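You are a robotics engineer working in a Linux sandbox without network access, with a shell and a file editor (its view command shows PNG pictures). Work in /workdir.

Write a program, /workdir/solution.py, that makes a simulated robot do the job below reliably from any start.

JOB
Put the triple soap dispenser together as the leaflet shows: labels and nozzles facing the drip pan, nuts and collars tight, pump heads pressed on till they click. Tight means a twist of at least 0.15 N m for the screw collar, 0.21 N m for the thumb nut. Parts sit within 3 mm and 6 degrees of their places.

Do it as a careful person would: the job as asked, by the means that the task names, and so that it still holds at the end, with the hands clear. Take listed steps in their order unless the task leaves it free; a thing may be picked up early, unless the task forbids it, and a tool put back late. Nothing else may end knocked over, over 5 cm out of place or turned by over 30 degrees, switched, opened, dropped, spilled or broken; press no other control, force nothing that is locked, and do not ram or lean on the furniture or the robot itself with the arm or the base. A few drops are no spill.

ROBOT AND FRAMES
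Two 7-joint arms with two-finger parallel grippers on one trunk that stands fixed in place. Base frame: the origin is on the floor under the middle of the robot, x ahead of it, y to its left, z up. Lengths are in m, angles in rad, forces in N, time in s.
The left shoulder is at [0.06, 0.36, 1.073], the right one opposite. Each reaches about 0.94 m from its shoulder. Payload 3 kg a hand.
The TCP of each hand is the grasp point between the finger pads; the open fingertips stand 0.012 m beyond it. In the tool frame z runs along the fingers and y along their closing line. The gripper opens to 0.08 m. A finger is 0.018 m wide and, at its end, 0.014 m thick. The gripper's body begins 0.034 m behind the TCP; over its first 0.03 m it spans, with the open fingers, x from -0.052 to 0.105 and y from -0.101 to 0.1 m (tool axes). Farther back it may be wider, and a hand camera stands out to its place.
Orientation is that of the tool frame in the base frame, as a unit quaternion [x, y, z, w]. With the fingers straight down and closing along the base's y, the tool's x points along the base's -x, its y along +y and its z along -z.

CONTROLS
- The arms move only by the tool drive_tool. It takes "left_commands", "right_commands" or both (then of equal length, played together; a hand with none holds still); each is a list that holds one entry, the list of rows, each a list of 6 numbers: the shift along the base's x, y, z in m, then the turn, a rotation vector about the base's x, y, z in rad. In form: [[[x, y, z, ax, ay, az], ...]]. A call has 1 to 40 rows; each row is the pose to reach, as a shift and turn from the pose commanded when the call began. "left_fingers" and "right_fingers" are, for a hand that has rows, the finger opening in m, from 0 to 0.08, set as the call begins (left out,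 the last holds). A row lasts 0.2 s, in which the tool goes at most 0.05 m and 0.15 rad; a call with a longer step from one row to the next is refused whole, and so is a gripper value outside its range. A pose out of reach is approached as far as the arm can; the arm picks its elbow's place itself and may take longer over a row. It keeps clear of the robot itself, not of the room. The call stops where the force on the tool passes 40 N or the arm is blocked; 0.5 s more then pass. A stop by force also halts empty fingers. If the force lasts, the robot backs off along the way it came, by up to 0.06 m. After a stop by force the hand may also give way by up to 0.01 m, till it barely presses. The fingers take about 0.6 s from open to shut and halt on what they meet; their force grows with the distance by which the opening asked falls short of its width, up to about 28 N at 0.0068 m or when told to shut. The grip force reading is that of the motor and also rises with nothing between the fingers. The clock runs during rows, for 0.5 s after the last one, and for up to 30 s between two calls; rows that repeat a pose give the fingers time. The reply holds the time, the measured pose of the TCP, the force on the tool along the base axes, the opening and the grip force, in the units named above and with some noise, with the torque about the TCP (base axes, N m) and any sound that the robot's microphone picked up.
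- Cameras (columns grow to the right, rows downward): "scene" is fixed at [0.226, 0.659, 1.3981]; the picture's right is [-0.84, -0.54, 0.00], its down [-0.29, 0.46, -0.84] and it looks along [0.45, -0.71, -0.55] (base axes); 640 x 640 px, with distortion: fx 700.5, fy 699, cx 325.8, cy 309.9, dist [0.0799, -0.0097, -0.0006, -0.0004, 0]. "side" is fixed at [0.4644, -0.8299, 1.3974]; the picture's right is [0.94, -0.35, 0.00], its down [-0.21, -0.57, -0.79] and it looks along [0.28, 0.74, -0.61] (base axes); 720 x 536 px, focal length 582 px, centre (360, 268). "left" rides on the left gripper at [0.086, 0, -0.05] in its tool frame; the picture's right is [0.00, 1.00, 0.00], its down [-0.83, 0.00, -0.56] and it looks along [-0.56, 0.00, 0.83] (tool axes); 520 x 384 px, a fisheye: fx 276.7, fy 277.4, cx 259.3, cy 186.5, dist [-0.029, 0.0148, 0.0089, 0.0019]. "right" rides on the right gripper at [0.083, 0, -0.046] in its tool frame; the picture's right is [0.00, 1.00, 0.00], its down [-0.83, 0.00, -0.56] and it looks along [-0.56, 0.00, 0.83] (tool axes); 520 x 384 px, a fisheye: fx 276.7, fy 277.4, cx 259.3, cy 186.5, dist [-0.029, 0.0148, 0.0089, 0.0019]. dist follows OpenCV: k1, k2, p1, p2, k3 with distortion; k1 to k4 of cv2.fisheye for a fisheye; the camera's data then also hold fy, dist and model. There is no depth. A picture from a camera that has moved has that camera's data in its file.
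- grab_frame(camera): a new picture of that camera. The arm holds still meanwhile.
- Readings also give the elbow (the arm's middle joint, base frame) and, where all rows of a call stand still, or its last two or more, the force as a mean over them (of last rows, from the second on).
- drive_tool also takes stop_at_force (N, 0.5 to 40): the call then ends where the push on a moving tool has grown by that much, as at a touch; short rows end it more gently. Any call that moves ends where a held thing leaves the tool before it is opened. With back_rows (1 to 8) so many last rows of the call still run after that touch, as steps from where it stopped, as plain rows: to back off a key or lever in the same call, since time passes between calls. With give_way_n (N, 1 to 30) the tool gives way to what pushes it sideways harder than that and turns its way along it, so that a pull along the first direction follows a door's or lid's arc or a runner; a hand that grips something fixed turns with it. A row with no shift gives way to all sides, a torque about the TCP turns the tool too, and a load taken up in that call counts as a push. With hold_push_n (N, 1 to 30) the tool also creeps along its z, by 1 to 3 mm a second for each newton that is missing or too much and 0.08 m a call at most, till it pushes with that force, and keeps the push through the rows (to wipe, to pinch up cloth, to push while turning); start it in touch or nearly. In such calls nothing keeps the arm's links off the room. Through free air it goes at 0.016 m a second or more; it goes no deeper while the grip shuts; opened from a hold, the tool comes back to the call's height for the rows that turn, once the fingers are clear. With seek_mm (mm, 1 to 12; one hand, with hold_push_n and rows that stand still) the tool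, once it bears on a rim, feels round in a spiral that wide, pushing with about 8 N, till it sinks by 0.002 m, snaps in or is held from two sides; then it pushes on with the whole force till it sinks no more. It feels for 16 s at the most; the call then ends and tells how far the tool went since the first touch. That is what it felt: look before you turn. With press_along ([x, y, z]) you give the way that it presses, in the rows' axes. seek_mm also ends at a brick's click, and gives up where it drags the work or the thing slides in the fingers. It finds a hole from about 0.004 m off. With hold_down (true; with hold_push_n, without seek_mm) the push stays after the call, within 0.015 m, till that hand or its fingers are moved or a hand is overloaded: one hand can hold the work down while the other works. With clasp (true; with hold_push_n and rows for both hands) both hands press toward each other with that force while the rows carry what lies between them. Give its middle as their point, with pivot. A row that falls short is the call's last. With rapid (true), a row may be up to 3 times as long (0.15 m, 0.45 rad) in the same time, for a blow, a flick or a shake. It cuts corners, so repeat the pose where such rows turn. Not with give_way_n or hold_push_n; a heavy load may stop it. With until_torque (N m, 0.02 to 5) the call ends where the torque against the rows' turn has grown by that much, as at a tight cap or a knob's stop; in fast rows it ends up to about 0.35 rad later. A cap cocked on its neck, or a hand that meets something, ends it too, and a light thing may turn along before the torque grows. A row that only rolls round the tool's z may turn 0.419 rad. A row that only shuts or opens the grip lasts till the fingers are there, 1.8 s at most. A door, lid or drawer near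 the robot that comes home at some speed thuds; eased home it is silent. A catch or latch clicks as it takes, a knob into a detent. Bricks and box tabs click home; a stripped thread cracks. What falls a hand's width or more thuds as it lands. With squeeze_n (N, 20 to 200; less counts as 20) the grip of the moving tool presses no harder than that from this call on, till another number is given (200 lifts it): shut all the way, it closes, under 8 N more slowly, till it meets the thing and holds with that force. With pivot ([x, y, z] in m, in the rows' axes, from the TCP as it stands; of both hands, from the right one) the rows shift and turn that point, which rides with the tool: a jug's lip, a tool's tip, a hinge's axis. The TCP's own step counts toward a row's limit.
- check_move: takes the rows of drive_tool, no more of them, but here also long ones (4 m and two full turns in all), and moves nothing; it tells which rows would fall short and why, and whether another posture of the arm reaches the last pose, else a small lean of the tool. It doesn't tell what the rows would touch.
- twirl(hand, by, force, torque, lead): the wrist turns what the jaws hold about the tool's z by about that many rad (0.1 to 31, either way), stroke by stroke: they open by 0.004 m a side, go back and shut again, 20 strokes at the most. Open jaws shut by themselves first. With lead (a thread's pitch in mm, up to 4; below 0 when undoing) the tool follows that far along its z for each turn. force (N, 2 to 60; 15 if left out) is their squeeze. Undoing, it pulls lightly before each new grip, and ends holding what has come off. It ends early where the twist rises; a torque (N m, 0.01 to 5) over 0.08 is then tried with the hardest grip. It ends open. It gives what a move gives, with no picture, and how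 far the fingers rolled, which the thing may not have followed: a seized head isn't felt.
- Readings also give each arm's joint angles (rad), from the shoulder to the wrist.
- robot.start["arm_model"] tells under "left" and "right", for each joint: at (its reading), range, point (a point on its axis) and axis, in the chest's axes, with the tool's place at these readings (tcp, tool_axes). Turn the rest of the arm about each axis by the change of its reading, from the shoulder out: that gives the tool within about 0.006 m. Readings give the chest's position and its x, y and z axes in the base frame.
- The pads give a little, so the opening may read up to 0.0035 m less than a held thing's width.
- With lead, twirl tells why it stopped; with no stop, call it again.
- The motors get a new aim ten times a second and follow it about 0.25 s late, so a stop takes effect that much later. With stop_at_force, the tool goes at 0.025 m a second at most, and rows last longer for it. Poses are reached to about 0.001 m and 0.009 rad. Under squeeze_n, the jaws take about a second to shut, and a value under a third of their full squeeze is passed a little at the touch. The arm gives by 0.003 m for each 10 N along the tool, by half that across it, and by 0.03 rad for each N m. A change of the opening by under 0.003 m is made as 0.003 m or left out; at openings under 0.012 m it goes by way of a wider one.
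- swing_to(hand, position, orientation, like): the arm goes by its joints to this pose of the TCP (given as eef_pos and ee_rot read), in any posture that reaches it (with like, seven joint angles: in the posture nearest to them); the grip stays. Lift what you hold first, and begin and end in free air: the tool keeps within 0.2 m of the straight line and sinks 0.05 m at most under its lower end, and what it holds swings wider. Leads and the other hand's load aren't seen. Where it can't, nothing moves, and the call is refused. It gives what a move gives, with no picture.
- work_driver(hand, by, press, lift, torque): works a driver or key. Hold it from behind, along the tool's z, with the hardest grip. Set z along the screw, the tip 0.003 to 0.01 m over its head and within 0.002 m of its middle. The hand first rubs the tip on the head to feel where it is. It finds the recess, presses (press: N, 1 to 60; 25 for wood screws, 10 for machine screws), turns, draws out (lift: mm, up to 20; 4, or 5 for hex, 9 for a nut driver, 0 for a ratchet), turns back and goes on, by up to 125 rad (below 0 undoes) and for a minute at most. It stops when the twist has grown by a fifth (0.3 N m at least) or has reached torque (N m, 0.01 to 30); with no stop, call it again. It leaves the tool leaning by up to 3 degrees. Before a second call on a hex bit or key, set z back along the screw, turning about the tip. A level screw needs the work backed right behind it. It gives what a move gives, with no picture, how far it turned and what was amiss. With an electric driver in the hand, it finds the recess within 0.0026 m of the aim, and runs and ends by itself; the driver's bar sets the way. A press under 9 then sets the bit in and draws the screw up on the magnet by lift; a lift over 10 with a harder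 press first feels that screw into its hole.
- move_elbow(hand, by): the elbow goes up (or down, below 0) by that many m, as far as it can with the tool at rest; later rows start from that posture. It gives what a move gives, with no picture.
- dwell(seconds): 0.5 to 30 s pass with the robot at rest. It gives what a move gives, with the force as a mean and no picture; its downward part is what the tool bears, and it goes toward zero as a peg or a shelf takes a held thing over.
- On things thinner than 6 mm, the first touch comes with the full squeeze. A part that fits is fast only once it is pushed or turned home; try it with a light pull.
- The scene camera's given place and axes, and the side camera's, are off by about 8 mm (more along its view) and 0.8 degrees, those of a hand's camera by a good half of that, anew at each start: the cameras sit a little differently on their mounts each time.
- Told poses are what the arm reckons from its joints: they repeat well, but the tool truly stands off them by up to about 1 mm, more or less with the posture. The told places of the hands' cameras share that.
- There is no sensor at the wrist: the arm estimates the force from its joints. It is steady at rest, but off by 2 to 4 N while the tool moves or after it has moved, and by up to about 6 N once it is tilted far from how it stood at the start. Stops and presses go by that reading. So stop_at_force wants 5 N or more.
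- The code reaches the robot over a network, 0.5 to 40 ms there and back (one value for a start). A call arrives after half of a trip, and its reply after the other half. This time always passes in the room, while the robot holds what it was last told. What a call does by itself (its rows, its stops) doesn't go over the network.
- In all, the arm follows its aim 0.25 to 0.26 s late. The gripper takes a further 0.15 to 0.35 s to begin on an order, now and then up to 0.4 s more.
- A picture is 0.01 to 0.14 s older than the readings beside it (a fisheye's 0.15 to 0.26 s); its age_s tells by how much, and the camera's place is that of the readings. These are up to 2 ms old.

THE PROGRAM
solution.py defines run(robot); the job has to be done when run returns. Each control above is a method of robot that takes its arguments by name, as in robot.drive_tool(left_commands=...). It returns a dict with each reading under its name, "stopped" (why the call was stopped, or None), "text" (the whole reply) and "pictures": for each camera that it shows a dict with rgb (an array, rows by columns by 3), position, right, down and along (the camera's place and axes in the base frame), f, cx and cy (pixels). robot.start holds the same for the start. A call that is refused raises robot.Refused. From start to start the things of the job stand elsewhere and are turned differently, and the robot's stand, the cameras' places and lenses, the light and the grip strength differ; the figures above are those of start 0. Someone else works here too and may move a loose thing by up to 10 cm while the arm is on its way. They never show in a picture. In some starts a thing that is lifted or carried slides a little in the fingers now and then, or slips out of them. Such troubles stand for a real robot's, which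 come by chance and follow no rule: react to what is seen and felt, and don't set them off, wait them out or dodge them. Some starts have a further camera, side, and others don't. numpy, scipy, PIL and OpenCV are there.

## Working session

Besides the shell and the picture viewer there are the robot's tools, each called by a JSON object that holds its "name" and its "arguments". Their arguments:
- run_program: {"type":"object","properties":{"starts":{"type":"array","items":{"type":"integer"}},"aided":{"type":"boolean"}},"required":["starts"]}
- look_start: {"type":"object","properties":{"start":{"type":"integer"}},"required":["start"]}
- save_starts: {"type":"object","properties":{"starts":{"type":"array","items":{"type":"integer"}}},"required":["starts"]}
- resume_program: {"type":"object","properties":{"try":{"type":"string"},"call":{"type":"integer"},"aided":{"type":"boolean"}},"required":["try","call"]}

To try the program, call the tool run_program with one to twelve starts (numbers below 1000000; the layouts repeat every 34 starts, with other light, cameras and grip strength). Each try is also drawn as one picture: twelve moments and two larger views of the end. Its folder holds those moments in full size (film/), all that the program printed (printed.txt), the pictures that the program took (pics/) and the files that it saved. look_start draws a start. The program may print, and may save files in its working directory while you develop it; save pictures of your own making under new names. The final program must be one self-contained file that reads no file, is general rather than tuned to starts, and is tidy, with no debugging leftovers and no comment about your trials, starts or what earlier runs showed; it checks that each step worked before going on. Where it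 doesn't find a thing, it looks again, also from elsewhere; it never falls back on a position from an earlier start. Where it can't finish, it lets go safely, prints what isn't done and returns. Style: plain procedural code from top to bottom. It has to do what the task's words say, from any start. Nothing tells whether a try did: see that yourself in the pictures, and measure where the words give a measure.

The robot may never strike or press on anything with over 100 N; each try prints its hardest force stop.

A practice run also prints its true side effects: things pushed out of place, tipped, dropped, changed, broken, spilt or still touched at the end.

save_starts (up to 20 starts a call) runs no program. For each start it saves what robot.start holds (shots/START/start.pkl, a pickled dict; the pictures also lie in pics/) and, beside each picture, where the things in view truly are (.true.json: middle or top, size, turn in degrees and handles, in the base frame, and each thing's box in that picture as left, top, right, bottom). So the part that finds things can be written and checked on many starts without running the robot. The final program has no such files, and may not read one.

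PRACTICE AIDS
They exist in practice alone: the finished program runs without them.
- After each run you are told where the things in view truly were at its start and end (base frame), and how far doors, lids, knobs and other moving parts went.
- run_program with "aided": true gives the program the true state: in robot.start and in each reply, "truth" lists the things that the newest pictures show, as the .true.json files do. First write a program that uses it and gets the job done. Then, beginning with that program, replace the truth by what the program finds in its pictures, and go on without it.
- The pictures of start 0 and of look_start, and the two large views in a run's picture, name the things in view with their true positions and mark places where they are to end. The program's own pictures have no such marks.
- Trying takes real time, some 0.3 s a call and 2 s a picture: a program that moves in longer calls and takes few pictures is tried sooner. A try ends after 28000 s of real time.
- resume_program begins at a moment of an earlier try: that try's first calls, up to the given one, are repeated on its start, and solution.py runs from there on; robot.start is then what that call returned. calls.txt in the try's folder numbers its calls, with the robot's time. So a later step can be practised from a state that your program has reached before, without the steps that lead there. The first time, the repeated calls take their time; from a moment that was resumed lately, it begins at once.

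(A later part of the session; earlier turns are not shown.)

```bash
cd /workdir; cat src/f_plan.py
```

```text
# ---------------------------------------------------------------- keeping clear

HAND_SKIN = surface_points(HAND_SOLIDS, 0.008)
WRIST_SKIN = 0.06 * unit(surface_points(np.array([box(1, 1, 1)]), 0.5))
NEAR = 0.02


@functools.cache
def finger_skin(width):
    return surface_points(finger_solids(width), 0.004)


def room_around(points, things):
    """The distance of each point from the nearest thing, up to NEAR."""
    room = np.full(len(points), NEAR)
    low, high = points.min(0) - NEAR, points.max(0) + NEAR
    for thing in things:
        solids, place = SHAPES[thing['kind']]['solids'], thing['pose']
        centres, halves = apply(place, solids[:, :3]), solids[:, 3:6] @ abs(place[:3, :3].T)
        near = ((centres + halves > low) & (centres - halves < high)).all(1)
        for solid, centre, half in zip(solids[near], centres[near], halves[near]):
            close = np.flatnonzero(abs(points[:, 2] - centre[2]) < half[2] + NEAR)
            close = close[(abs(points[close, :2] - centre[:2]) < half[:2] + NEAR).all(1)]
            if len(close):
                local = (points[close] - place[:3, 3]) @ place[:3, :3]
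                room[close] = np.minimum(room[close], distance_to(solid[None], local))
    return room


def tightness(hand, tool, width, things, load=None):
    """From 0, where the hand and its load have plenty of room, to 1 and more, where they would touch something."""
    fingers = apply(tool, finger_skin(round(width, 3)))
    body = np.vstack([apply(tool, HAND_SKIN), wrist_point(hand, tool) + WRIST_SKIN])
    room = room_around(np.vstack([fingers, body] + ([] if load is None else [apply(tool, load)])), things)
    fingers, body, carried = np.split(room, [len(fingers), len(fingers) + len(body)])
    return max(0, (0.006 - fingers.min()) / 0.005, (0.016 - body.min()) / 0.014, (0.006 - carried.min(initial=1)) / 0.005) / state['leeway']


def is_clear(hand, poses, width, things, load=None, limit=1.0):
    return all(tightness(hand, tool, width, things, load) < limit for tool in poses)


def along_line(tool, shift):
    count = int(np.ceil(np.linalg.norm(shift) / 0.012))
    return [shifted(tool, shift * (i + 1) / count) for i in range(count)]


def way_out(hand, tool, width, things, load=None, length=0.06):
    """A pose with free air above it to which the hand can draw back from this one, or None."""
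    back = -tool[:3, 2]
    directions = [UP] if back[2] > 0.999 else [back, UP, unit(UP + back)] if load is None else [UP, unit(UP + back), back]
    for shift in [length * direction for direction in directions] + [0.09 * back]:
        poses = along_line(tool, shift)
        if in_reach(hand, poses[-1]) and is_clear(hand, poses + along_line(poses[-1], 0.07 * UP), width, things, load):
            return poses[-1]
    return None


def drawn_in(hand, tool):
    """The pose, moved toward the shoulder as far as the arm needs."""
    for _ in range(60):
        if stretch(hand, tool) < LONGEST_STRETCH - 0.008:
            break
        tool = shifted(tool, 0.004 * unit((SHOULDER[hand] - tool[:3, 3]) * (1, 1, 0)))
    return tool


def raised(hand, tool, height):
    return drawn_in(hand, shifted(tool, (height - tool[2, 3]) * UP)) if height > tool[2, 3] else tool


def route(hand, start, end, width, things, load=None):
    """The corners of a way from start to end that passes over everything with room to spare.

    A hand that leans far at either end comes upright on the way, which keeps the wrist from flipping."""
    stops = [start, end]
    if max(start[2, 2], end[2, 2]) > -0.87:
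        straight = between(hand, start, end, 0.03)
        halfway = straight[len(straight) // 2]
        stops.insert(1, drawn_in(hand, pose(halfway[:3, 3], swing(halfway[:3, 2], -UP) @ halfway[:3, :3])))
    height = min(start[2, 3], end[2, 3]) if load is not None else TABLE_HEIGHT + 0.18
    while height < 1.2:
        corners = [raised(hand, tool, height) for tool in stops]
        poses = [tool for leg in zip(corners, corners[1:]) for tool in between(hand, *leg, 0.012, 0.07)]
        if is_clear(hand, corners[:1] + poses, width, things, load, 0.01):
            break
        height += 0.02
    return [raised(hand, tool, height + 0.015) for tool in stops] + [end]


# ---------------------------------------------------------------- ways to grip

ROUND = ('nut', 'collar', 'pump')


def grips_at(point, width, yaws, leans, cost=0.0, backs=(0,), spare=0.014):
    """Grips on a part in its own frame; the fingers lean about the line along which they close."""
    return [dict(tool=pose(point, downward(*np.radians([yaw, lean]))) @ pose((0, 0, -back)), width=width,
                 open=min(0.08, max(0.018, width + spare)), release=max(0.013, width + 0.008), cost=cost + 40 * back)
            for yaw in yaws for lean in leans for back in backs]


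def make_grips():
    around, both = range(0, 360, 15), (0, 12, -12, 24, -24, 35, -35)
    steep, level, under = (45, -45, 57, -57), (90, -90), (135, -135, 147, -147, 180)
    grips = {
        'flask': grips_at((0, 0, 0.1085), 0.0255, around, both)
        + grips_at((0, 0, 0.1075), 0.0255, around, steep + (80, -80), 0.3, (0, 0.005))
        + grips_at((0, 0, 0.082), 0.048, range(0, 360, 90), steep, backs=(0.008, 0.014))
        + [grip for z in (0.02, 0.045, 0.07)
           for grip in grips_at((0, 0, z), 0.048, range(0, 360, 90), (90, -90, 110, -110), 6 * abs(z - 0.045), (0.008,))]
        + [grip for z in (0.012, 0.025) for grip in grips_at((0, 0, z), 0.048, range(0, 360, 90), (125, -125, 140, -140), 0.3, (0.008,))],
        'pump': grips_at((0, 0, 0.0165), 0.0135, around, both + steep, backs=(0, 0.004, 0.007))
        + grips_at((0, 0, -0.014), 0.0145, (0, 180), level + (70, -70, 110, -110), 0.2, (0.004, 0.007)),
        'collar': grips_at((0, 0, 0.015), 0.0353, around, both + steep, backs=(0, 0.003))
        + grips_at((0, 0, 0.0085), 0.0353, (0, 180), level) + grips_at((0, 0, 0.002), 0.0353, around, under, backs=(0, 0.003)),
        'nut': grips_at((0, 0, 0.015), 0.0273, around, both + steep, backs=(0, 0.003)) + grips_at((0, 0, 0.014), 0.0273, (0, 180), steep, backs=(0.006,))
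        + grips_at((0, 0, 0.012), 0.0273, (0, 180), level, backs=(0.001,)) + grips_at((0, 0, 0.004), 0.0273, around, under, backs=(0.003, 0.006)),
        'head': grips_at((0, 0, 0.015), 0.0233, [a + b for a in (0, 180) for b in (0, 15, -15, 28, -28)], both + steep, backs=(0, 0.003, 0.007, 0.01))
        + [grip for y in (0, 0.004, -0.004)
           for grip in grips_at((-0.02, y, 0.015), 0.0628, (90, 270), both + steep + (18, -18, 30, -30), 0.1 + 100 * abs(y), (0, 0.003, 0.006))]
        + [grip for x in (-0.026, -0.04) for grip in grips_at((x, 0, 0.019), 0.0084, (0, 180), both + steep, 0.4, (0, 0.005))]
        + [grip for y in (0, 0.003, -0.003, 0.006, -0.006) for z, leans in ((0.016, steep + level), (0.009, under))
           for grip in grips_at((-0.02, y, z), 0.0628, (85, 95, 265, 275), leans, 0.3, (0.007, 0.009, 0.011))],
        'grate': grips_at((0, 0, 0.028), 0.0052, (90, 270), both),
        'pan': [grip for x in (-0.0235, 0.0235) for y in (0, 0.025, -0.025)
                for grip in grips_at((x, y, 0.019), 0.0023, (90, 270), both[:5], 8 * abs(y), spare=0.02)],
        'bar': [grip for y in (0, 0.035, -0.035) for grip in grips_at((0, y, 0.006), 0.0438, (90, 270), both, 3 * abs(y), (0, 0.007))]
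        + [{**grip, 'in holes': True} for y in (0.035, -0.035)
           for grip in grips_at((0, y, 0.008), 0.0406, (0, 180), (0, 12, -12, -18, -23, -26), 0.3, spare=0.0154)]}
    for kind in ('collar', 'nut', 'head'):
        grips[kind] += [dict(grip, open=grip['width'] + 0.006, release=grip['width'] + 0.006, cost=grip['cost'] + 0.4) for grip in grips[kind]]
    for kind in ('flask', 'pump', 'collar', 'nut', 'head', 'grate'):
        grips[kind] = [grip for grip in grips[kind] if distance_to(
            SHAPES[kind]['solids'], apply(grip['tool'], np.vstack([finger_skin(grip['release']), HAND_SKIN[HAND_SKIN[:, 2] > -0.05]]))).min() > 0.001]
    return grips


GRIPS = make_grips()


def strain(hand, tools):
    """How awkward poses are for the arm: the lean, and the nearness to its limits. Infinite out of reach."""
    lean = np.arccos(np.clip(-tools[..., 2, 2], -1, 1))
    bend = wrist_bend(hand, tools)
    cost = (lean + 10 * np.maximum(0, stretch(hand, tools) - 0.685) + 0.3 * np.maximum(0, abs(wrist_roll(hand, tools)) - 2)
            + 3 * np.maximum(0, 0.4 - bend))
    return np.where(in_reach(hand, tools) & (lean < 1.05) & (bend > 0.2), cost, np.inf)


def plan_grip(hand, tool, grip, part, things, pull):
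    """How to reach a grip and lift the part out with it, or None if something is in the way."""
    tight = tightness(hand, tool, grip['open'], things)
    if tight >= 1:
        return None
    lifted = shifted(tool, pull * UP)
    load = apply(np.linalg.inv(grip['tool']), SKIN[part['kind']])
    if not in_reach(hand, lifted) or not is_clear(hand, [tool] + along_line(tool, pull * UP), grip['width'], things):
        return None
    hover, out = way_out(hand, tool, grip['open'], things), way_out(hand, lifted, grip['width'], things, load, 0.024)
    return None if hover is None or out is None else dict(tool=tool, hover=hover, lifted=lifted, out=out, cost=0.5 * tight)


def free_height(part):
    """How far the part has to rise to come free of what is around it."""
    skin, things = apply(part['pose'], SKIN[part['kind']]), obstacles(part)
    return next((height for height in np.arange(0.008, 0.13, 0.002)
                 if all(room_around(skin + (height + more) * UP, things).min() > 0.0006 for more in (-0.003, 0.002, 0.007, 0.012))), 0.13)


def grip_strains(kind, places):
    """The strain for each hand, each of the part's places and each grip; poses that have failed count extra."""
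    tools = np.array(places)[:, None] @ np.array([grip['tool'] for grip in GRIPS[kind]])
    costs = np.array([strain(hand, tools) for hand in HANDS])
    for hand, failed in state['setbacks']:
        nearness = np.linalg.norm((tools - failed)[..., :3, :] * (1, 1, 1, 25), axis=(-2, -1))
        costs[HANDS.index(hand)] += 0.5 * np.maximum(0, 1 - nearness)
    return costs


def plan_transfer(part, goals, known, budget=3.0):
    """The best hand and grip for taking a part to one of the goals, or None. Known keeps the grips looked into so far."""
    things, grips = obstacles(part), GRIPS[part['kind']]
    costs = (grip_strains(part['kind'], [part['pose']]) + grip_strains(part['kind'], [goal['pose'] for goal in goals])
             + [grip['cost'] for grip in grips] + [[goal['cost']] for goal in goals])

    def look_into(hand, place, grip):
        tool = place @ grip['tool']
        key = hand, grip['open'], (tool.round(4) + 0).tobytes()
        if key not in known:
            rise = known.setdefault(place[:3, 2:].round(4).tobytes(), [])
            rise[:] = rise or [free_height(dict(part, pose=place))]
            known[key] = plan_grip(hand, tool, grip, part, things, rise[0])
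        return known[key]

    best = dict(cost=budget)
    for h, g, i in zip(*np.unravel_index(np.argsort(costs, axis=None), costs.shape)):
        hand, goal, grip, cost = HANDS[h], goals[g], grips[i], costs[h, g, i]
        if cost > best['cost'] - 0.1:
            break
        pick = (goal['spare'] or 'in holes' not in grip) and look_into(hand, part['pose'], grip)
        place = pick and cost + pick['cost'] < best['cost'] and look_into(hand, goal['pose'], dict(grip, open=grip['release']))
        if place and cost + pick['cost'] + place['cost'] < best['cost']:
            best = dict(cost=cost + pick['cost'] + place['cost'], part=part, hand=hand, grip=grip, goal=goal, pick=pick, place=place)
    return best if 'hand' in best else None


def spare_places(part):
    """Free places where the part can be set down, upright or as it lies, to be gripped anew."""
    kind, mat = part['kind'], state['mat']['pose']
    if kind == 'bar':
        return [mat @ pose((-0.163, -0.099, 0.01), turn(UP, np.radians(yaw))) for yaw in (-7, 173)]
    rotations = [] if kind == 'pump' else [np.eye(3)]
    if part['pose'][2, 2] < 0.7:
        rotations.append(part['pose'][:3, :3])
    if part['pose'][2, 2] < -0.7:
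        rotations += [rest_rotation(rest) for rest in TUMBLES.get(kind, [])[:-1]]
    spots = [*itertools.product([-0.15], np.arange(-0.13, 0.34, 0.035)), *itertools.product((-0.07, 0.0), (0.22, 0.27, 0.32)),
             *itertools.product((-0.15, -0.08), (-0.46, 0.46)), *itertools.product([-0.182], (-0.3, 0.06, 0.13, 0.2, 0.3))]
    things, places = scenery(part), []
    for rotation, (x, y), yaw in itertools.product(rotations, spots, range(0, 360, 180 if kind in ('pan', 'grate') else 45)):
        place = mat @ pose((x, y, 0), turn(UP, np.radians(yaw)) @ rotation) @ pose(-SHAPES[kind]['solids'][0, :3])
        skin = apply(place, SKIN[kind])
        ground = ground_height(skin)
        lift = (ground[0] - skin[:, 2].min()) * UP
        if np.ptp(ground) == 0 and room_around(skin[::3] + lift, things).min() > 0.008:
            places.append(shifted(place, lift))
    return places


def plan_detour(part, goals, known, budget):
    """The first of the transfers that take a part to one of the goals by way of spare places, or None."""
    kind = part['kind']
    places = [place for place in spare_places(part) if gap(place, part['pose'])[0] > 0.01 or gap(place, part['pose'])[1] > 0.5]
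    if not places:
        return None
    goals = goals + [dict(pose=place, spare=True, cost=1.2 * (2 - place[2, 2])) for place in places if place[2, 2] > part['pose'][2, 2] + 0.4]
    last = grip_strains(kind, [goal['pose'] for goal in goals]) + [[goal['cost']] for goal in goals]
    least = (grip_strains(kind, places) + last.min(1, keepdims=True)).min((0, 2))
    stops = [dict(pose=place, spare=True, cost=cost + 0.3 * gap(place, goals[0]['pose'])[0]) for place, cost in zip(places, least)]
    best = None
    for _ in range(8):
        plan = plan_transfer(part, stops, known, best['cost'] if best else budget)
        if plan is None:
            break
        onward = plan_transfer(dict(part, pose=plan['goal']['pose']), goals, known, 5.5)
        plan['cost'] += (onward['cost'] if onward else 7) - plan['goal']['cost']
        plan['goal']['cost'] = np.inf
        if plan['cost'] < (best['cost'] if best else budget):
            best = plan
    return best


def plan_move(part, goals):
    """How to take the part to one of the goals, directly or by a detour. None if there is no way."""
    known = {}
    direct = plan_transfer(part, goals, known)
    detour = (direct is None or direct['cost'] > 1.5) and plan_detour(part, goals, known, direct['cost'] - 0.7 if direct else 11)
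    return dict(detour, cost=detour['cost'] + 0.7) if detour else direct


def plan_clearing(part):
    """How to take the nearest loose thing out of the way of a part that can't be gripped, or None."""
    def distance(other):
        return np.linalg.norm(middle(other) - middle(part))

    for other in sorted(known_parts(part), key=distance):
        if not other['mounted'] and other['kind'] not in ('pump', 'bar') and distance(other) < 0.13:
            places = [place for place in spare_places(other) if distance(dict(other, pose=place)) > 0.16]
            plan = places and plan_transfer(other, [dict(pose=place, spare=True, cost=gap(place, other['pose'])[0]) for place in places], {}, 4)
            if plan:
                return plan
    return None


def goals_at(kind, support, offset):
    """The poses, all equally right, in which a part sits at that offset from its support."""
    step = 15 if kind in ROUND else 360 if kind in ('flask', 'head') else 180
    level = state['base']['pose'][:3, :3]
    return [dict(pose=pose(support['pose'][:3, 3] + level @ offset, level @ turn(UP, np.radians(yaw))), spare=False, cost=0)
            for yaw in range(0, 360, step)]
```

```bash
cd /workdir; cat src/g_look.py src/c_shapes.py
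```

```text
# ---------------------------------------------------------------- getting about and looking

PARKED = {hand: pose((0.45, 0.5 * SIDE[hand], 1.08), downward()) for hand in HANDS}

# Places of the hand for the first pictures, in the mat's x and y, and its height, yaw and lean.
SURVEY = {'left': [(-0.125, 0.03, 0.23, 0, 0), (-0.045, 0.1, 0.23, -1.57, 0), (-0.045, 0.38, 0.27, -1.57, 0),
                   (-0.005, 0.3, 0.27, -3.14, 0), (-0.125, 0.32, 0.27, 0, -0.2), (-0.065, 0.2, 0.27, 1.27, 0)],
          'right': [(-0.125, -0.03, 0.23, 0, 0), (-0.045, -0.1, 0.23, 1.57, 0), (-0.045, -0.35, 0.23, 1.57, 0),
                    (-0.005, -0.25, 0.25, 3.14, 0), (-0.125, -0.32, 0.25, 0, -0.2), (-0.065, -0.15, 0.25, -1.27, 0)]}


def look(hand):
    call('dwell', seconds=0.5)
    picture = state['robot'].grab_frame(camera=hand)['pictures'][hand]
    return make_view(hand, picture, tool_pose(hand), opening(hand))


def shift_world(change):
    for thing in (state['mat'], state['base'], *state['parts']):
        if thing['pose'] is not None:
            thing['pose'] = change @ thing['pose']


def use(hand):
    """Parks the other hand and takes on this arm's reckoning of where things are. Returns how that shifts them."""
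    other = state['hand']
    shift = state['bias'][hand] - state['bias'][other]
    if other != hand:
        travel(other, PARKED[other])
        shift_world(pose(shift))
        state['hand'] = hand
    return shift


def bump(hand, reason):
    """The mishap of meeting something unforeseen, after which the base and the parts nearby are looked for anew."""
    state['setbacks'].append((hand, tool_pose(hand)))
    state['base doubted'] = True
    for part in known_parts():
        if not part['mounted'] and part['kind'] != 'pump' and np.linalg.norm((middle(part) - tool_pose(hand)[:3, 3])[:2]) < 0.15:
            part.update(lost=True, fallen=True)
    return Mishap(reason)


def check_arrival(hand, target):
    distance, angle = gap(tool_pose(hand), target)
    if distance > 0.005 or angle > 0.05:
        state['setbacks'].append((hand, target))
        state['tangled'] = True
        raise Mishap('the arm fell short')


def unwind(hand):
    """Swings the arm, high above the table, back to its parking place and its usual posture."""
    tool = tool_pose(hand)
    move(hand, raised(hand, tool, PARKED[hand][2, 3]), pose((0.5, tool[1, 3], PARKED[hand][2, 3]), tool[:3, :3]))
    call('swing_to', hand=hand, position=PARKED[hand][:3, 3].tolist(), orientation=[0, 1, 0, 0], like=[0, -0.5, 0, 2.4, 0, 1.2, 0])
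    forget_aim(hand)
    state['tangled'] = False


def travel(hand, target, fingers=None):
    """Takes the empty hand over everything to the target."""
    if hand == state['hand'] and (state['tangled'] or state['readings'][hand + '_joint angles'][5] < 0):
        unwind(hand)
    target = shifted(target, use(hand))
    width = max(opening(hand), fingers or 0)
    for corner in route(hand, tool_pose(hand), target, width, obstacles()):
        gently = {'stop_at_force': 10} if corner[2, 3] < min(state['aim'][hand][2, 3] - 0.005, TABLE_HEIGHT + 0.17) else {}
        stopped = move(hand, corner, fingers=fingers, **gently)
        if stopped:
            raise bump(hand, stopped)
    check_arrival(hand, target)


def viewpoints(point, things, toward=None):
    """Hand poses from which the camera has a clear sight of the point, the easiest first."""
    found = []
    for hand, yaw, height, ahead in itertools.product(HANDS, np.radians(range(0, 360, 30)), (0.11, 0.16, 0.21), (0, -0.06, 0.05)):
        rotation = downward(yaw)
        tool = drawn_in(hand, pose(point + height * UP + ahead * rotation[:, 0], rotation))
        sight = apply(tool, CAMERA) - point
        across, down = abs(sight @ rotation[:, 1]), np.arctan2(sight @ rotation[:, 0], sight[2])
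        if in_reach(hand, tool) and across < 0.1 and 0.15 < down < 0.85 and (toward is None or unit(sight) @ toward > 0.35):
            hidden = any(hidden_by(SHAPES[thing['kind']]['solids'], apply(np.linalg.inv(thing['pose']), point[None]),
                                   apply(np.linalg.inv(thing['pose']), point + sight))[0] for thing in things)
            found.append((strain(hand, tool) + 3 * np.linalg.norm(sight) + 5 * across + hidden + 0.3 * (hand != state['hand']), hand, tool, unit(sight)))
    return sorted(found, key=lambda entry: entry[0])


def look_around(point, part, count, toward=None):
    """Pictures of a place from different sides, all with one hand's camera."""
    choices, views, sights = viewpoints(point, scenery(part), toward), [], []
    while len(views) < count and choices:
        choices.sort(key=lambda entry: entry[0] + sum(2 * max(0, entry[3] @ sight - 0.6) / 0.4 for sight in sights))
        _, hand, tool, sight = choices.pop(0)
        if tightness(hand, tool, 0.08, obstacles()) == 0 and tool[2, 3] > TABLE_HEIGHT + 0.15:
            travel(hand, tool, fingers=0.08)
            views.append(look(hand))
            sights.append(sight)
            choices = [entry for entry in choices if entry[1] == hand]
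    return views


def survey(hand):
    """Pictures of this hand's side of the table."""
    views = []
    for x, y, z, yaw, lean in SURVEY[hand]:
        use(hand)
        target = drawn_in(hand, state['mat']['pose'] @ pose((x, y, z), downward(yaw, lean)))
        move(hand, raised(hand, tool_pose(hand), min(target[2, 3], TABLE_HEIGHT + 0.24)), target, fingers=0.08)
        views.append(look(hand))
    return views


def check_base(part=None):
    """Looks whether the base has slid and follows it with the parts on it. Returns pictures that show the part too."""
    point = apply(state['base']['pose'], np.array([-0.03, 0, 0.06]))
    views = look_around(point if part is None else 0.4 * point + 0.6 * middle(part), part, 3)
    base, others = dict(state['base']), [state['mat'], *known_parts()]
    share = refit(base, views, others, (0.004, 0.004, 0.0003, 0.0001, 0.0001, 0.02))
    if share < 0.4:
        share, base = max((share, base), find_base(views, 'base'), key=lambda entry: entry[0])
    change = base['pose'] @ np.linalg.inv(state['base']['pose'])
    note('base', share, 1000 * (base['pose'] - state['base']['pose'])[:3, 3], np.degrees(change[1, 0]), base['pose'][:3, 3])  # DEV
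    if share > 0.3:
        for thing in (state['base'], *[other for other in state['parts'] if other['mounted']]):
            thing['pose'] = change @ thing['pose']
    state['base doubted'] = False
    return views


def take_note(part, found, views, needed):
    note('found', part['name'], found['score'], against_truth(found))  # DEV
    if found['score'] > needed:
        part.update(pose=found['pose'], lost=False)
        if part['kind'] in ROUND and abs(part['pose'][2, 2]) < 0.7:
            part['pose'] = part['pose'] @ pose(rotation=turn(UP, np.arctan2(part['pose'][2, 1], part['pose'][2, 0])))
        if part['kind'] == 'flask':
            forget_label(part)
            read_label(part, views)


def try_at(part, place, views):
    """The part as it fits best close to that place, with its score."""
    trial, others = dict(part, pose=place), scenery()
    chosen = best_views(trial, views, others)
    refit(trial, chosen, others, (0.004, 0.004, 0.004, 0.12, 0.12, 0.12))
    rate(trial, chosen, others)
    return trial


def find_in(views, parts):
    """Looks in the pictures for lost parts, first where they may be expected and then anywhere."""
    expected = []
    for part in parts:
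        expected.append([try_at(part, place, views) for place in (part['pose'], *part['haunts']) if place is not None])
        if expected[-1] and not part['fallen']:
            take_note(part, max(expected[-1], key=score_of), views, 0.42)
    for part, trials in zip(parts, expected):
        if part['lost']:
            found = max([search(part, views, scenery()), *trials], key=score_of)
            take_note(part, found, views, 0.31)
            if part['lost'] and found['score'] > 0.13:
                part['haunts'] = [found['pose'], *part['haunts'][:2]]


def look_closely(part, place):
    """Looks for a lost part around that place, and for others that were lost there."""
    point = middle(dict(part, pose=place))
    views = look_around(np.r_[point[:2], np.clip(point[2], TABLE_HEIGHT + 0.06, TABLE_HEIGHT + 0.14)], part, 3)
    if views:
        find_in(views, [other for other in state['parts'] if other is part or other['lost'] and other['pose'] is not None
                        and np.linalg.norm(middle(other) - point) < 0.12])


def locate(part):
    """Looks for a lost part, where it may be expected and then all over the table."""
    visited = []
    for hand in (None, *sorted(HANDS, key=lambda hand: hand != state['hand'])):
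        if part['lost'] and hand:
            find_in(survey(hand), [part])
        for place in (part['pose'], *part['haunts']):
            if part['lost'] and place is not None and all(np.linalg.norm((place - other)[:2, 3]) > 0.04 for other in visited):
                visited.append(place)
                look_closely(part, place)
    part['missing'] = part['lost']
    part['fallen'] |= part['lost']


def look_for_label(flask):
    """Looks at the faces of the flask that have not been seen, until it is clear which has the label."""
    for _ in range(2):
        unseen = [flask['pose'][:3, :3] @ turn(UP, face * np.pi / 2)[:, 0] for face in np.flatnonzero(flask['sureness'] == 0)]
        for inward in unseen:
            if not label_is_known(flask) and inward[2] < 0.5:
                read_label(flask, look_around(middle(flask) - 0.024 * inward, flask, 1, -inward))


def touch_down(hand):
    """Feels the height of the base or the mat, which pictures from above cannot tell, and sets the camera's mount by it."""
    use(hand)
    base, things = state['base']['pose'], obstacles()
    spots = ([base @ pose((-0.062, y, 2 * PLATE[5])) for y in np.arange(-0.12, 0.13, 0.02)]
             + [state['mat']['pose'] @ pose((x, y, 0)) for x in (-0.16, -0.06, 0.03) for y in np.arange(-0.35, 0.36, 0.025)])
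    tools = [spot @ pose(FINGERTIP * UP, downward(yaw)) for spot in spots for yaw in np.radians(range(0, 360, 90))]
    tools.sort(key=lambda tool: strain(hand, tool) + 3 * gap(tool, base)[0])
    tool = next((tool for tool in tools if is_clear(hand, along_line(shifted(tool, 0.07 * UP), -0.063 * UP), 0, things, limit=0.2)), None)
    if tool is None:
        raise Mishap('there is no free spot to touch')
    travel(hand, shifted(tool, 0.07 * UP), fingers=0)
    move(hand, shifted(tool, 0.024 * UP), step=0.02, stop_at_force=8)
    errors = [np.inf]
    for _ in range(4):
        if not move(hand, shifted(tool, -0.022 * UP), step=0.002, stop_at_force=6):
            break
        errors.append((tool_pose(hand) - tool)[2, 3])
        note('touch', hand, errors[-1], tool[:3, 3])  # DEV
        if abs(errors[-1] - errors[-2]) < 0.0008:
            state['mount'][hand][:3] -= errors[-1] * np.array([0, -0.559, 0.829])
            state['bias'][hand] += errors[-1] * UP
            shift_world(pose(errors[-1] * UP))
            move(hand, shifted(tool, 0.07 * UP), step=0.02)
            return True
        move(hand, shifted(tool_pose(hand), 0.004 * UP))
    raise bump(hand, 'the fingers did not touch down where they should')


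def first_sight(hand):
    """A picture that shows the base, and the base as it is found there."""
    for y in (0.1, -0.1, 0.25):
        move(hand, pose((0.55, y * SIDE[hand], 1.08), downward()), fingers=0.08)
        view = look(hand)
        learn_mat_colour(view)
        share, base = find_base([view], 'base on mat')
        note('first', share, base['pose'][:3, 3])  # DEV
        if share > 0.3:
            return view, base
    raise Mishap('the base is nowhere to be seen')


def get_bearings(hand):
    """Finds the base, calibrates this hand's camera and finds the parts on its side."""
    use(hand)
    view, base = first_sight(hand)
    if hand == HANDS[0]:
        state['mat']['pose'] = state['base']['pose'] = base['pose']
    views = [view] + survey(hand)
    state['mount'][hand] = calibrate_by_features(views)
    _, base = find_base(views[:3], 'base on mat')
    fit(base, views, [], (0.003, 0.003, 0.003, 0.001, 0.001, 0.01), (3, 2, 1.5), with_mount=True)
    place = pose(base['pose'][:3, 3], levelling(base['pose'][:3, :3])[0] @ base['pose'][:3, :3])
    note('calibrated', place[:3, 3], state['mount'][hand])  # DEV
    if hand != HANDS[0]:
        state['bias'][hand] = (place - state['mat']['pose'])[:3, 3]
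    shift_world(place @ np.linalg.inv(state['mat']['pose']))
    if hand == HANDS[0]:
        for name, holders in HOLDERS.items():
            for part, holder in zip(parts_named(name), holders):
                part.update(pose=place @ pose(holder), lost=name != 'pump')
    find_in(views, [part for part in state['parts'] if part['lost'] and part['side'] == hand])

# ---------------------------------------------------------------- shapes
# A solid is [centre x, y, z, half size x, y, z, round]; round ones are cylinders along z.
# A shape's 'solids' hide and collide; its 'outline' holds the edges that show well in a picture.

def box(x, y, z):
    ranges = np.array([r if np.ndim(r) else (-r, r) for r in (x, y, z)], float)
    return [*ranges.mean(1), *(np.ptp(ranges, axis=1) / 2), 0]


def cylinder(radius, z, x=0.0, y=0.0):
    return [x, y, np.mean(z), radius, radius, np.ptp(z) / 2, 1]


def top_of(solid):
    return [*solid[:2], solid[2] + solid[5], *solid[3:5], 0, solid[6]]


def ring(radius, z, y=0.0):
    return cylinder(radius, (z, z), y=y)


def shape(outlined, plain=(), marks=()):
    return dict(outline=np.array([*outlined, *marks]), solids=np.array([*outlined, *plain]))


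TABLE_HEIGHT = 0.74
MAT_THICKNESS = 0.009
POCKETS = {'shampoo': 0.07, 'conditioner': 0.0, 'body wash': -0.07}
POSTS = (-0.13, 0.13)
HOLDERS = {'pump': [(x, -0.223, 0.104) for x in (-0.111, -0.045, 0.021)], 'bar': [(0.083, 0, 0.012)], 'grate': [(-0.16, -0.114, 0.01)]}
PEGS = [(x, -0.29) for x in (-0.115, -0.025, 0.065)] + [(x, -0.35) for x in (-0.045, 0.045)]
MAT = box((-0.2045, 0.1135), 0.379, (-MAT_THICKNESS, 0))
TABLE = box((-0.245, 0.4), 0.6, (-0.04, -MAT_THICKNESS))
LEAFLET = [box((0.138 + 0.575 * z, 0.4), 0.225, (z, z + 0.03)) for z in np.arange(-0.01, 0.26, 0.03)]
CLOTHS = [box((0.16, 0.4), 0.55, (-MAT_THICKNESS, 0.025)), box((0.2, 0.4), 0.55, (0.025, 0.08))]
PLATE = box((-0.095, 0.035), 0.15, (0, 0.0115))
BLOCK = box(0.031, 0.105, (0.0135, 0.034))
SUPPORTS = [*[box((-0.179, -0.139), (y - 0.0035, y + 0.0035), (0, 0.01)) for y in (-0.169, -0.059)],
            *[box((0.058, 0.108), (y - 0.0035, y + 0.0035), (0, 0.012)) for y in (-0.1, 0.1)]]
RACK = box((-0.146, 0.055), (-0.241, -0.205), (0.097, 0.1045))
PAN = box(0.0248, 0.0952, (0, 0.0177))
GRATE = box(0.0198, 0.0902, (0, 0.0105))
TAB = box(0.0026, 0.012, (0.01, 0.028))
BAR = box(0.0222, 0.1452, (0, 0.0061))

# The base's frame lies under its middle pocket, with x away from the drip pan; the mat's lies where the base is set out.
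# A part's frame lies under its middle, with the label or nozzle toward -x.
SHAPES = {
    'base': shape([BLOCK, *[cylinder(0.006, (0.0125, 0.105), y=y) for y in POSTS],
                   *[cylinder(0.0035, (0.105, 0.1257), y=y) for y in POSTS]], [PLATE], [top_of(PLATE)]),
    'mat': shape([RACK], [*SUPPORTS, *[cylinder(0.0035, (0, 0.008), x, y) for x, y in PEGS],
                          *[box((x, x + 0.01), (-0.241, -0.205), (0, 0.097)) for x in (-0.146, 0.045)]], [top_of(MAT)]),
    'room': shape([], [MAT, TABLE, *CLOTHS, *LEAFLET]),
    'pan': shape([PAN], marks=[box(0.0222, 0.0926, (0.0177, 0.0177))]),
    'grate': shape([], [GRATE, TAB], [top_of(GRATE), top_of(TAB), *[box(0.0162, (y - 0.003, y + 0.003), (0.0105, 0.0105)) for y in (-0.055, 0.055)],
                                      box(0.0163, 0.0847, (0.0105, 0.0105))]),
    'flask': shape([box(0.0234, 0.0234, (0, 0.0912)), cylinder(0.0128, (0.093, 0.1163))], marks=[ring(0.0091, 0.116)]),
    'bar': shape([], [BAR], [top_of(BAR), *[ring(0.0139, 0.0061, y) for y in POCKETS.values()], *[ring(0.0038, 0.0061, y) for y in POSTS]]),
    'nut': shape([cylinder(0.0139, (0.007, 0.0175))], [cylinder(0.008, (0, 0.007))], [ring(0.0041, 0.0172), ring(0.008, 0.0001)]),
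    'pump': shape([cylinder(0.0074, (-0.027, 0)), cylinder(0.0127, (0, 0.003)), cylinder(0.0069, (0.003, 0.0185)),
                   cylinder(0.0038, (0.0185, 0.03)), cylinder(0.0022, (-0.1, -0.037))]),
    'collar': shape([cylinder(0.0179, (0, 0.017))], marks=[ring(0.007, 0.0175), ring(0.0145, 0.0001)]),
    'head': shape([cylinder(0.01, (0, 0.016)), cylinder(0.012, (0.0163, 0.0195)), box((-0.0517, -0.012), 0.0042, (0.014, 0.0195))],
                  [cylinder(0.0025, (0.01, 0.014), x=-0.047)]),
}
SHAPES['base on mat'] = {key: np.vstack([SHAPES['base'][key], SHAPES['mat'][key]]) for key in ('outline', 'solids')}


def finger_solids(width):
    return np.array([box(x, sorted((side * (width / 2 + inner), side * (width / 2 + outer))), z)
                     for side in (1, -1) for x, inner, outer, z in
                     ((0.009, 0, 0.0145, (-0.008, 0.012)), (0.01, 0.002, 0.021, (-0.02, -0.008)),
                      (0.011, 0.006, 0.028, (-0.034, -0.02)))])


FINGERTIP = 0.0125
CAMERA = np.array([0.085, 0, -0.048])
HAND_SOLIDS = np.array([box(0.021, 0.101, (-0.06, -0.034)), box(0.032, 0.101, (-0.112, -0.06)),
                        box((-0.053, -0.02), 0.015, (-0.087, -0.042)), box((0.02, 0.112), 0.014, (-0.085, -0.045)),
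                        cylinder(0.046, (-0.25, -0.112))])


def distance_to(solids, points):
    """Distance of each point from the nearest solid, below zero inside."""
    offset = abs(points[:, None] - solids[:, :3])
    is_round = solids[:, 6] > 0
    offset[:, is_round, 0] = np.hypot(offset[:, is_round, 0], offset[:, is_round, 1])
    offset[:, is_round, 1] = 0
    beyond = offset - solids[:, 3:6]
    return (np.linalg.norm(np.maximum(beyond, 0), axis=2) + np.minimum(beyond.max(2), 0)).min(1)


def hidden_by(solids, points, eye):
    """Tells for each point whether a solid lies between it and the eye."""
    start = points[:, None] - solids[:, :3]
    ray = (eye - points)[:, None] + 1e-9
    half = solids[:, 3:6] - 0.0004
    a, b = (-half - start) / ray, (half - start) / ray
    near, far = np.minimum(a, b).max(2), np.maximum(a, b).min(2)
    flat = np.sum(ray[..., :2] ** 2, axis=2)
    middle = -np.sum(start[..., :2] * ray[..., :2], axis=2) / flat
    chord = middle ** 2 - (np.sum(start[..., :2] ** 2, axis=2) - half[:, 0] ** 2) / flat
    reach = np.where(solids[:, 6] > 0, np.sign(chord) * np.sqrt(abs(chord)), np.inf)
    return (np.maximum(np.maximum(near, middle - reach), 0) < np.minimum(np.minimum(far, middle + reach), 1)).any(1)


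def line_samples(a, b, spacing):
    length = np.linalg.norm(b - a)
    count = int(np.clip(length / spacing, 1, 24))
    return np.c_[a + (b - a) * (np.arange(count)[:, None] + 0.5) / count, np.tile((b - a) / length, (count, 1))]


def ring_samples(x, y, z, radius, spacing):
    angles = np.linspace(0, 2 * np.pi, int(max(8, 2 * np.pi * radius / spacing)), endpoint=False)
    cos, sin = np.cos(angles), np.sin(angles)
    return np.c_[x + radius * cos, y + radius * sin, z + 0 * cos, -sin, cos, 0 * cos]


def edge_samples(kind, eye, spacing):
    """Points and tangents on the edges of a shape as seen from the eye, all in its own frame."""
    samples = []
    for solid in SHAPES[kind]['outline']:
        centre, half = solid[:3], solid[3:6]
        if solid[6] and not half[2]:
            samples.append(ring_samples(*centre, half[0], spacing))
        elif solid[6]:
            samples += [ring_samples(*centre[:2], centre[2] + end * half[2], half[0], spacing) for end in (1, -1)]
            toward = eye[:2] - centre[:2]
            for side in (1, -1):
                angle = np.arctan2(toward[1], toward[0]) + side * np.arccos(min(1, half[0] / np.linalg.norm(toward)))
                rim = centre + half[0] * np.array([np.cos(angle), np.sin(angle), 0])
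                samples.append(line_samples(rim - half * UP, rim + half * UP, spacing))
        else:
            for axis, first, second in itertools.product(range(3), (1, -1), (1, -1)):
                a, b = (np.roll((end, first, second), axis) for end in (-0.92, 0.92))
                if half[2] or a[2] == 1:
                    samples.append(line_samples(centre + half * a, centre + half * b, spacing))
    return np.vstack(samples)


def surface_points(solids, spacing):
    """Points all over the outside of the solids."""
    parts = []
    for solid in solids:
        axes = [np.linspace(-1, 1, 1 + int(np.ceil(2 * half / spacing))) for half in solid[3:6]]
        points = np.stack(np.meshgrid(*axes), axis=-1).reshape(-1, 3)
        points = points[abs(points).max(1) == 1]
        if solid[6]:
            points[:, :2] = unit(points[:, :2]) * abs(points[:, :2]).max(1, keepdims=True)
        parts.append(solid[:3] + points * solid[3:6])
    points = np.vstack(parts)
    return points[distance_to(solids, points) > -1e-4]


SKIN = {kind: surface_points(SHAPES[kind]['solids'], 0.004) for kind in ('pan', 'grate', 'flask', 'bar', 'nut', 'pump', 'collar', 'head')}


def middle(thing):
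    return apply(thing['pose'], SHAPES[thing['kind']]['solids'][0, :3])


def known_parts(but=None):
    return [part for part in state['parts'] if not part['lost'] and (but is None or part['number'] != but['number'])]


def scenery(but=None):
    """What can hide a part from the cameras."""
    return [state['mat'], state['base'], *known_parts(but)]


def obstacles(but=None):
    return [dict(state['mat'], kind='room'), *scenery(but)]


def parts_named(name):
    return [part for part in state['parts'] if part['name'] == name]
```

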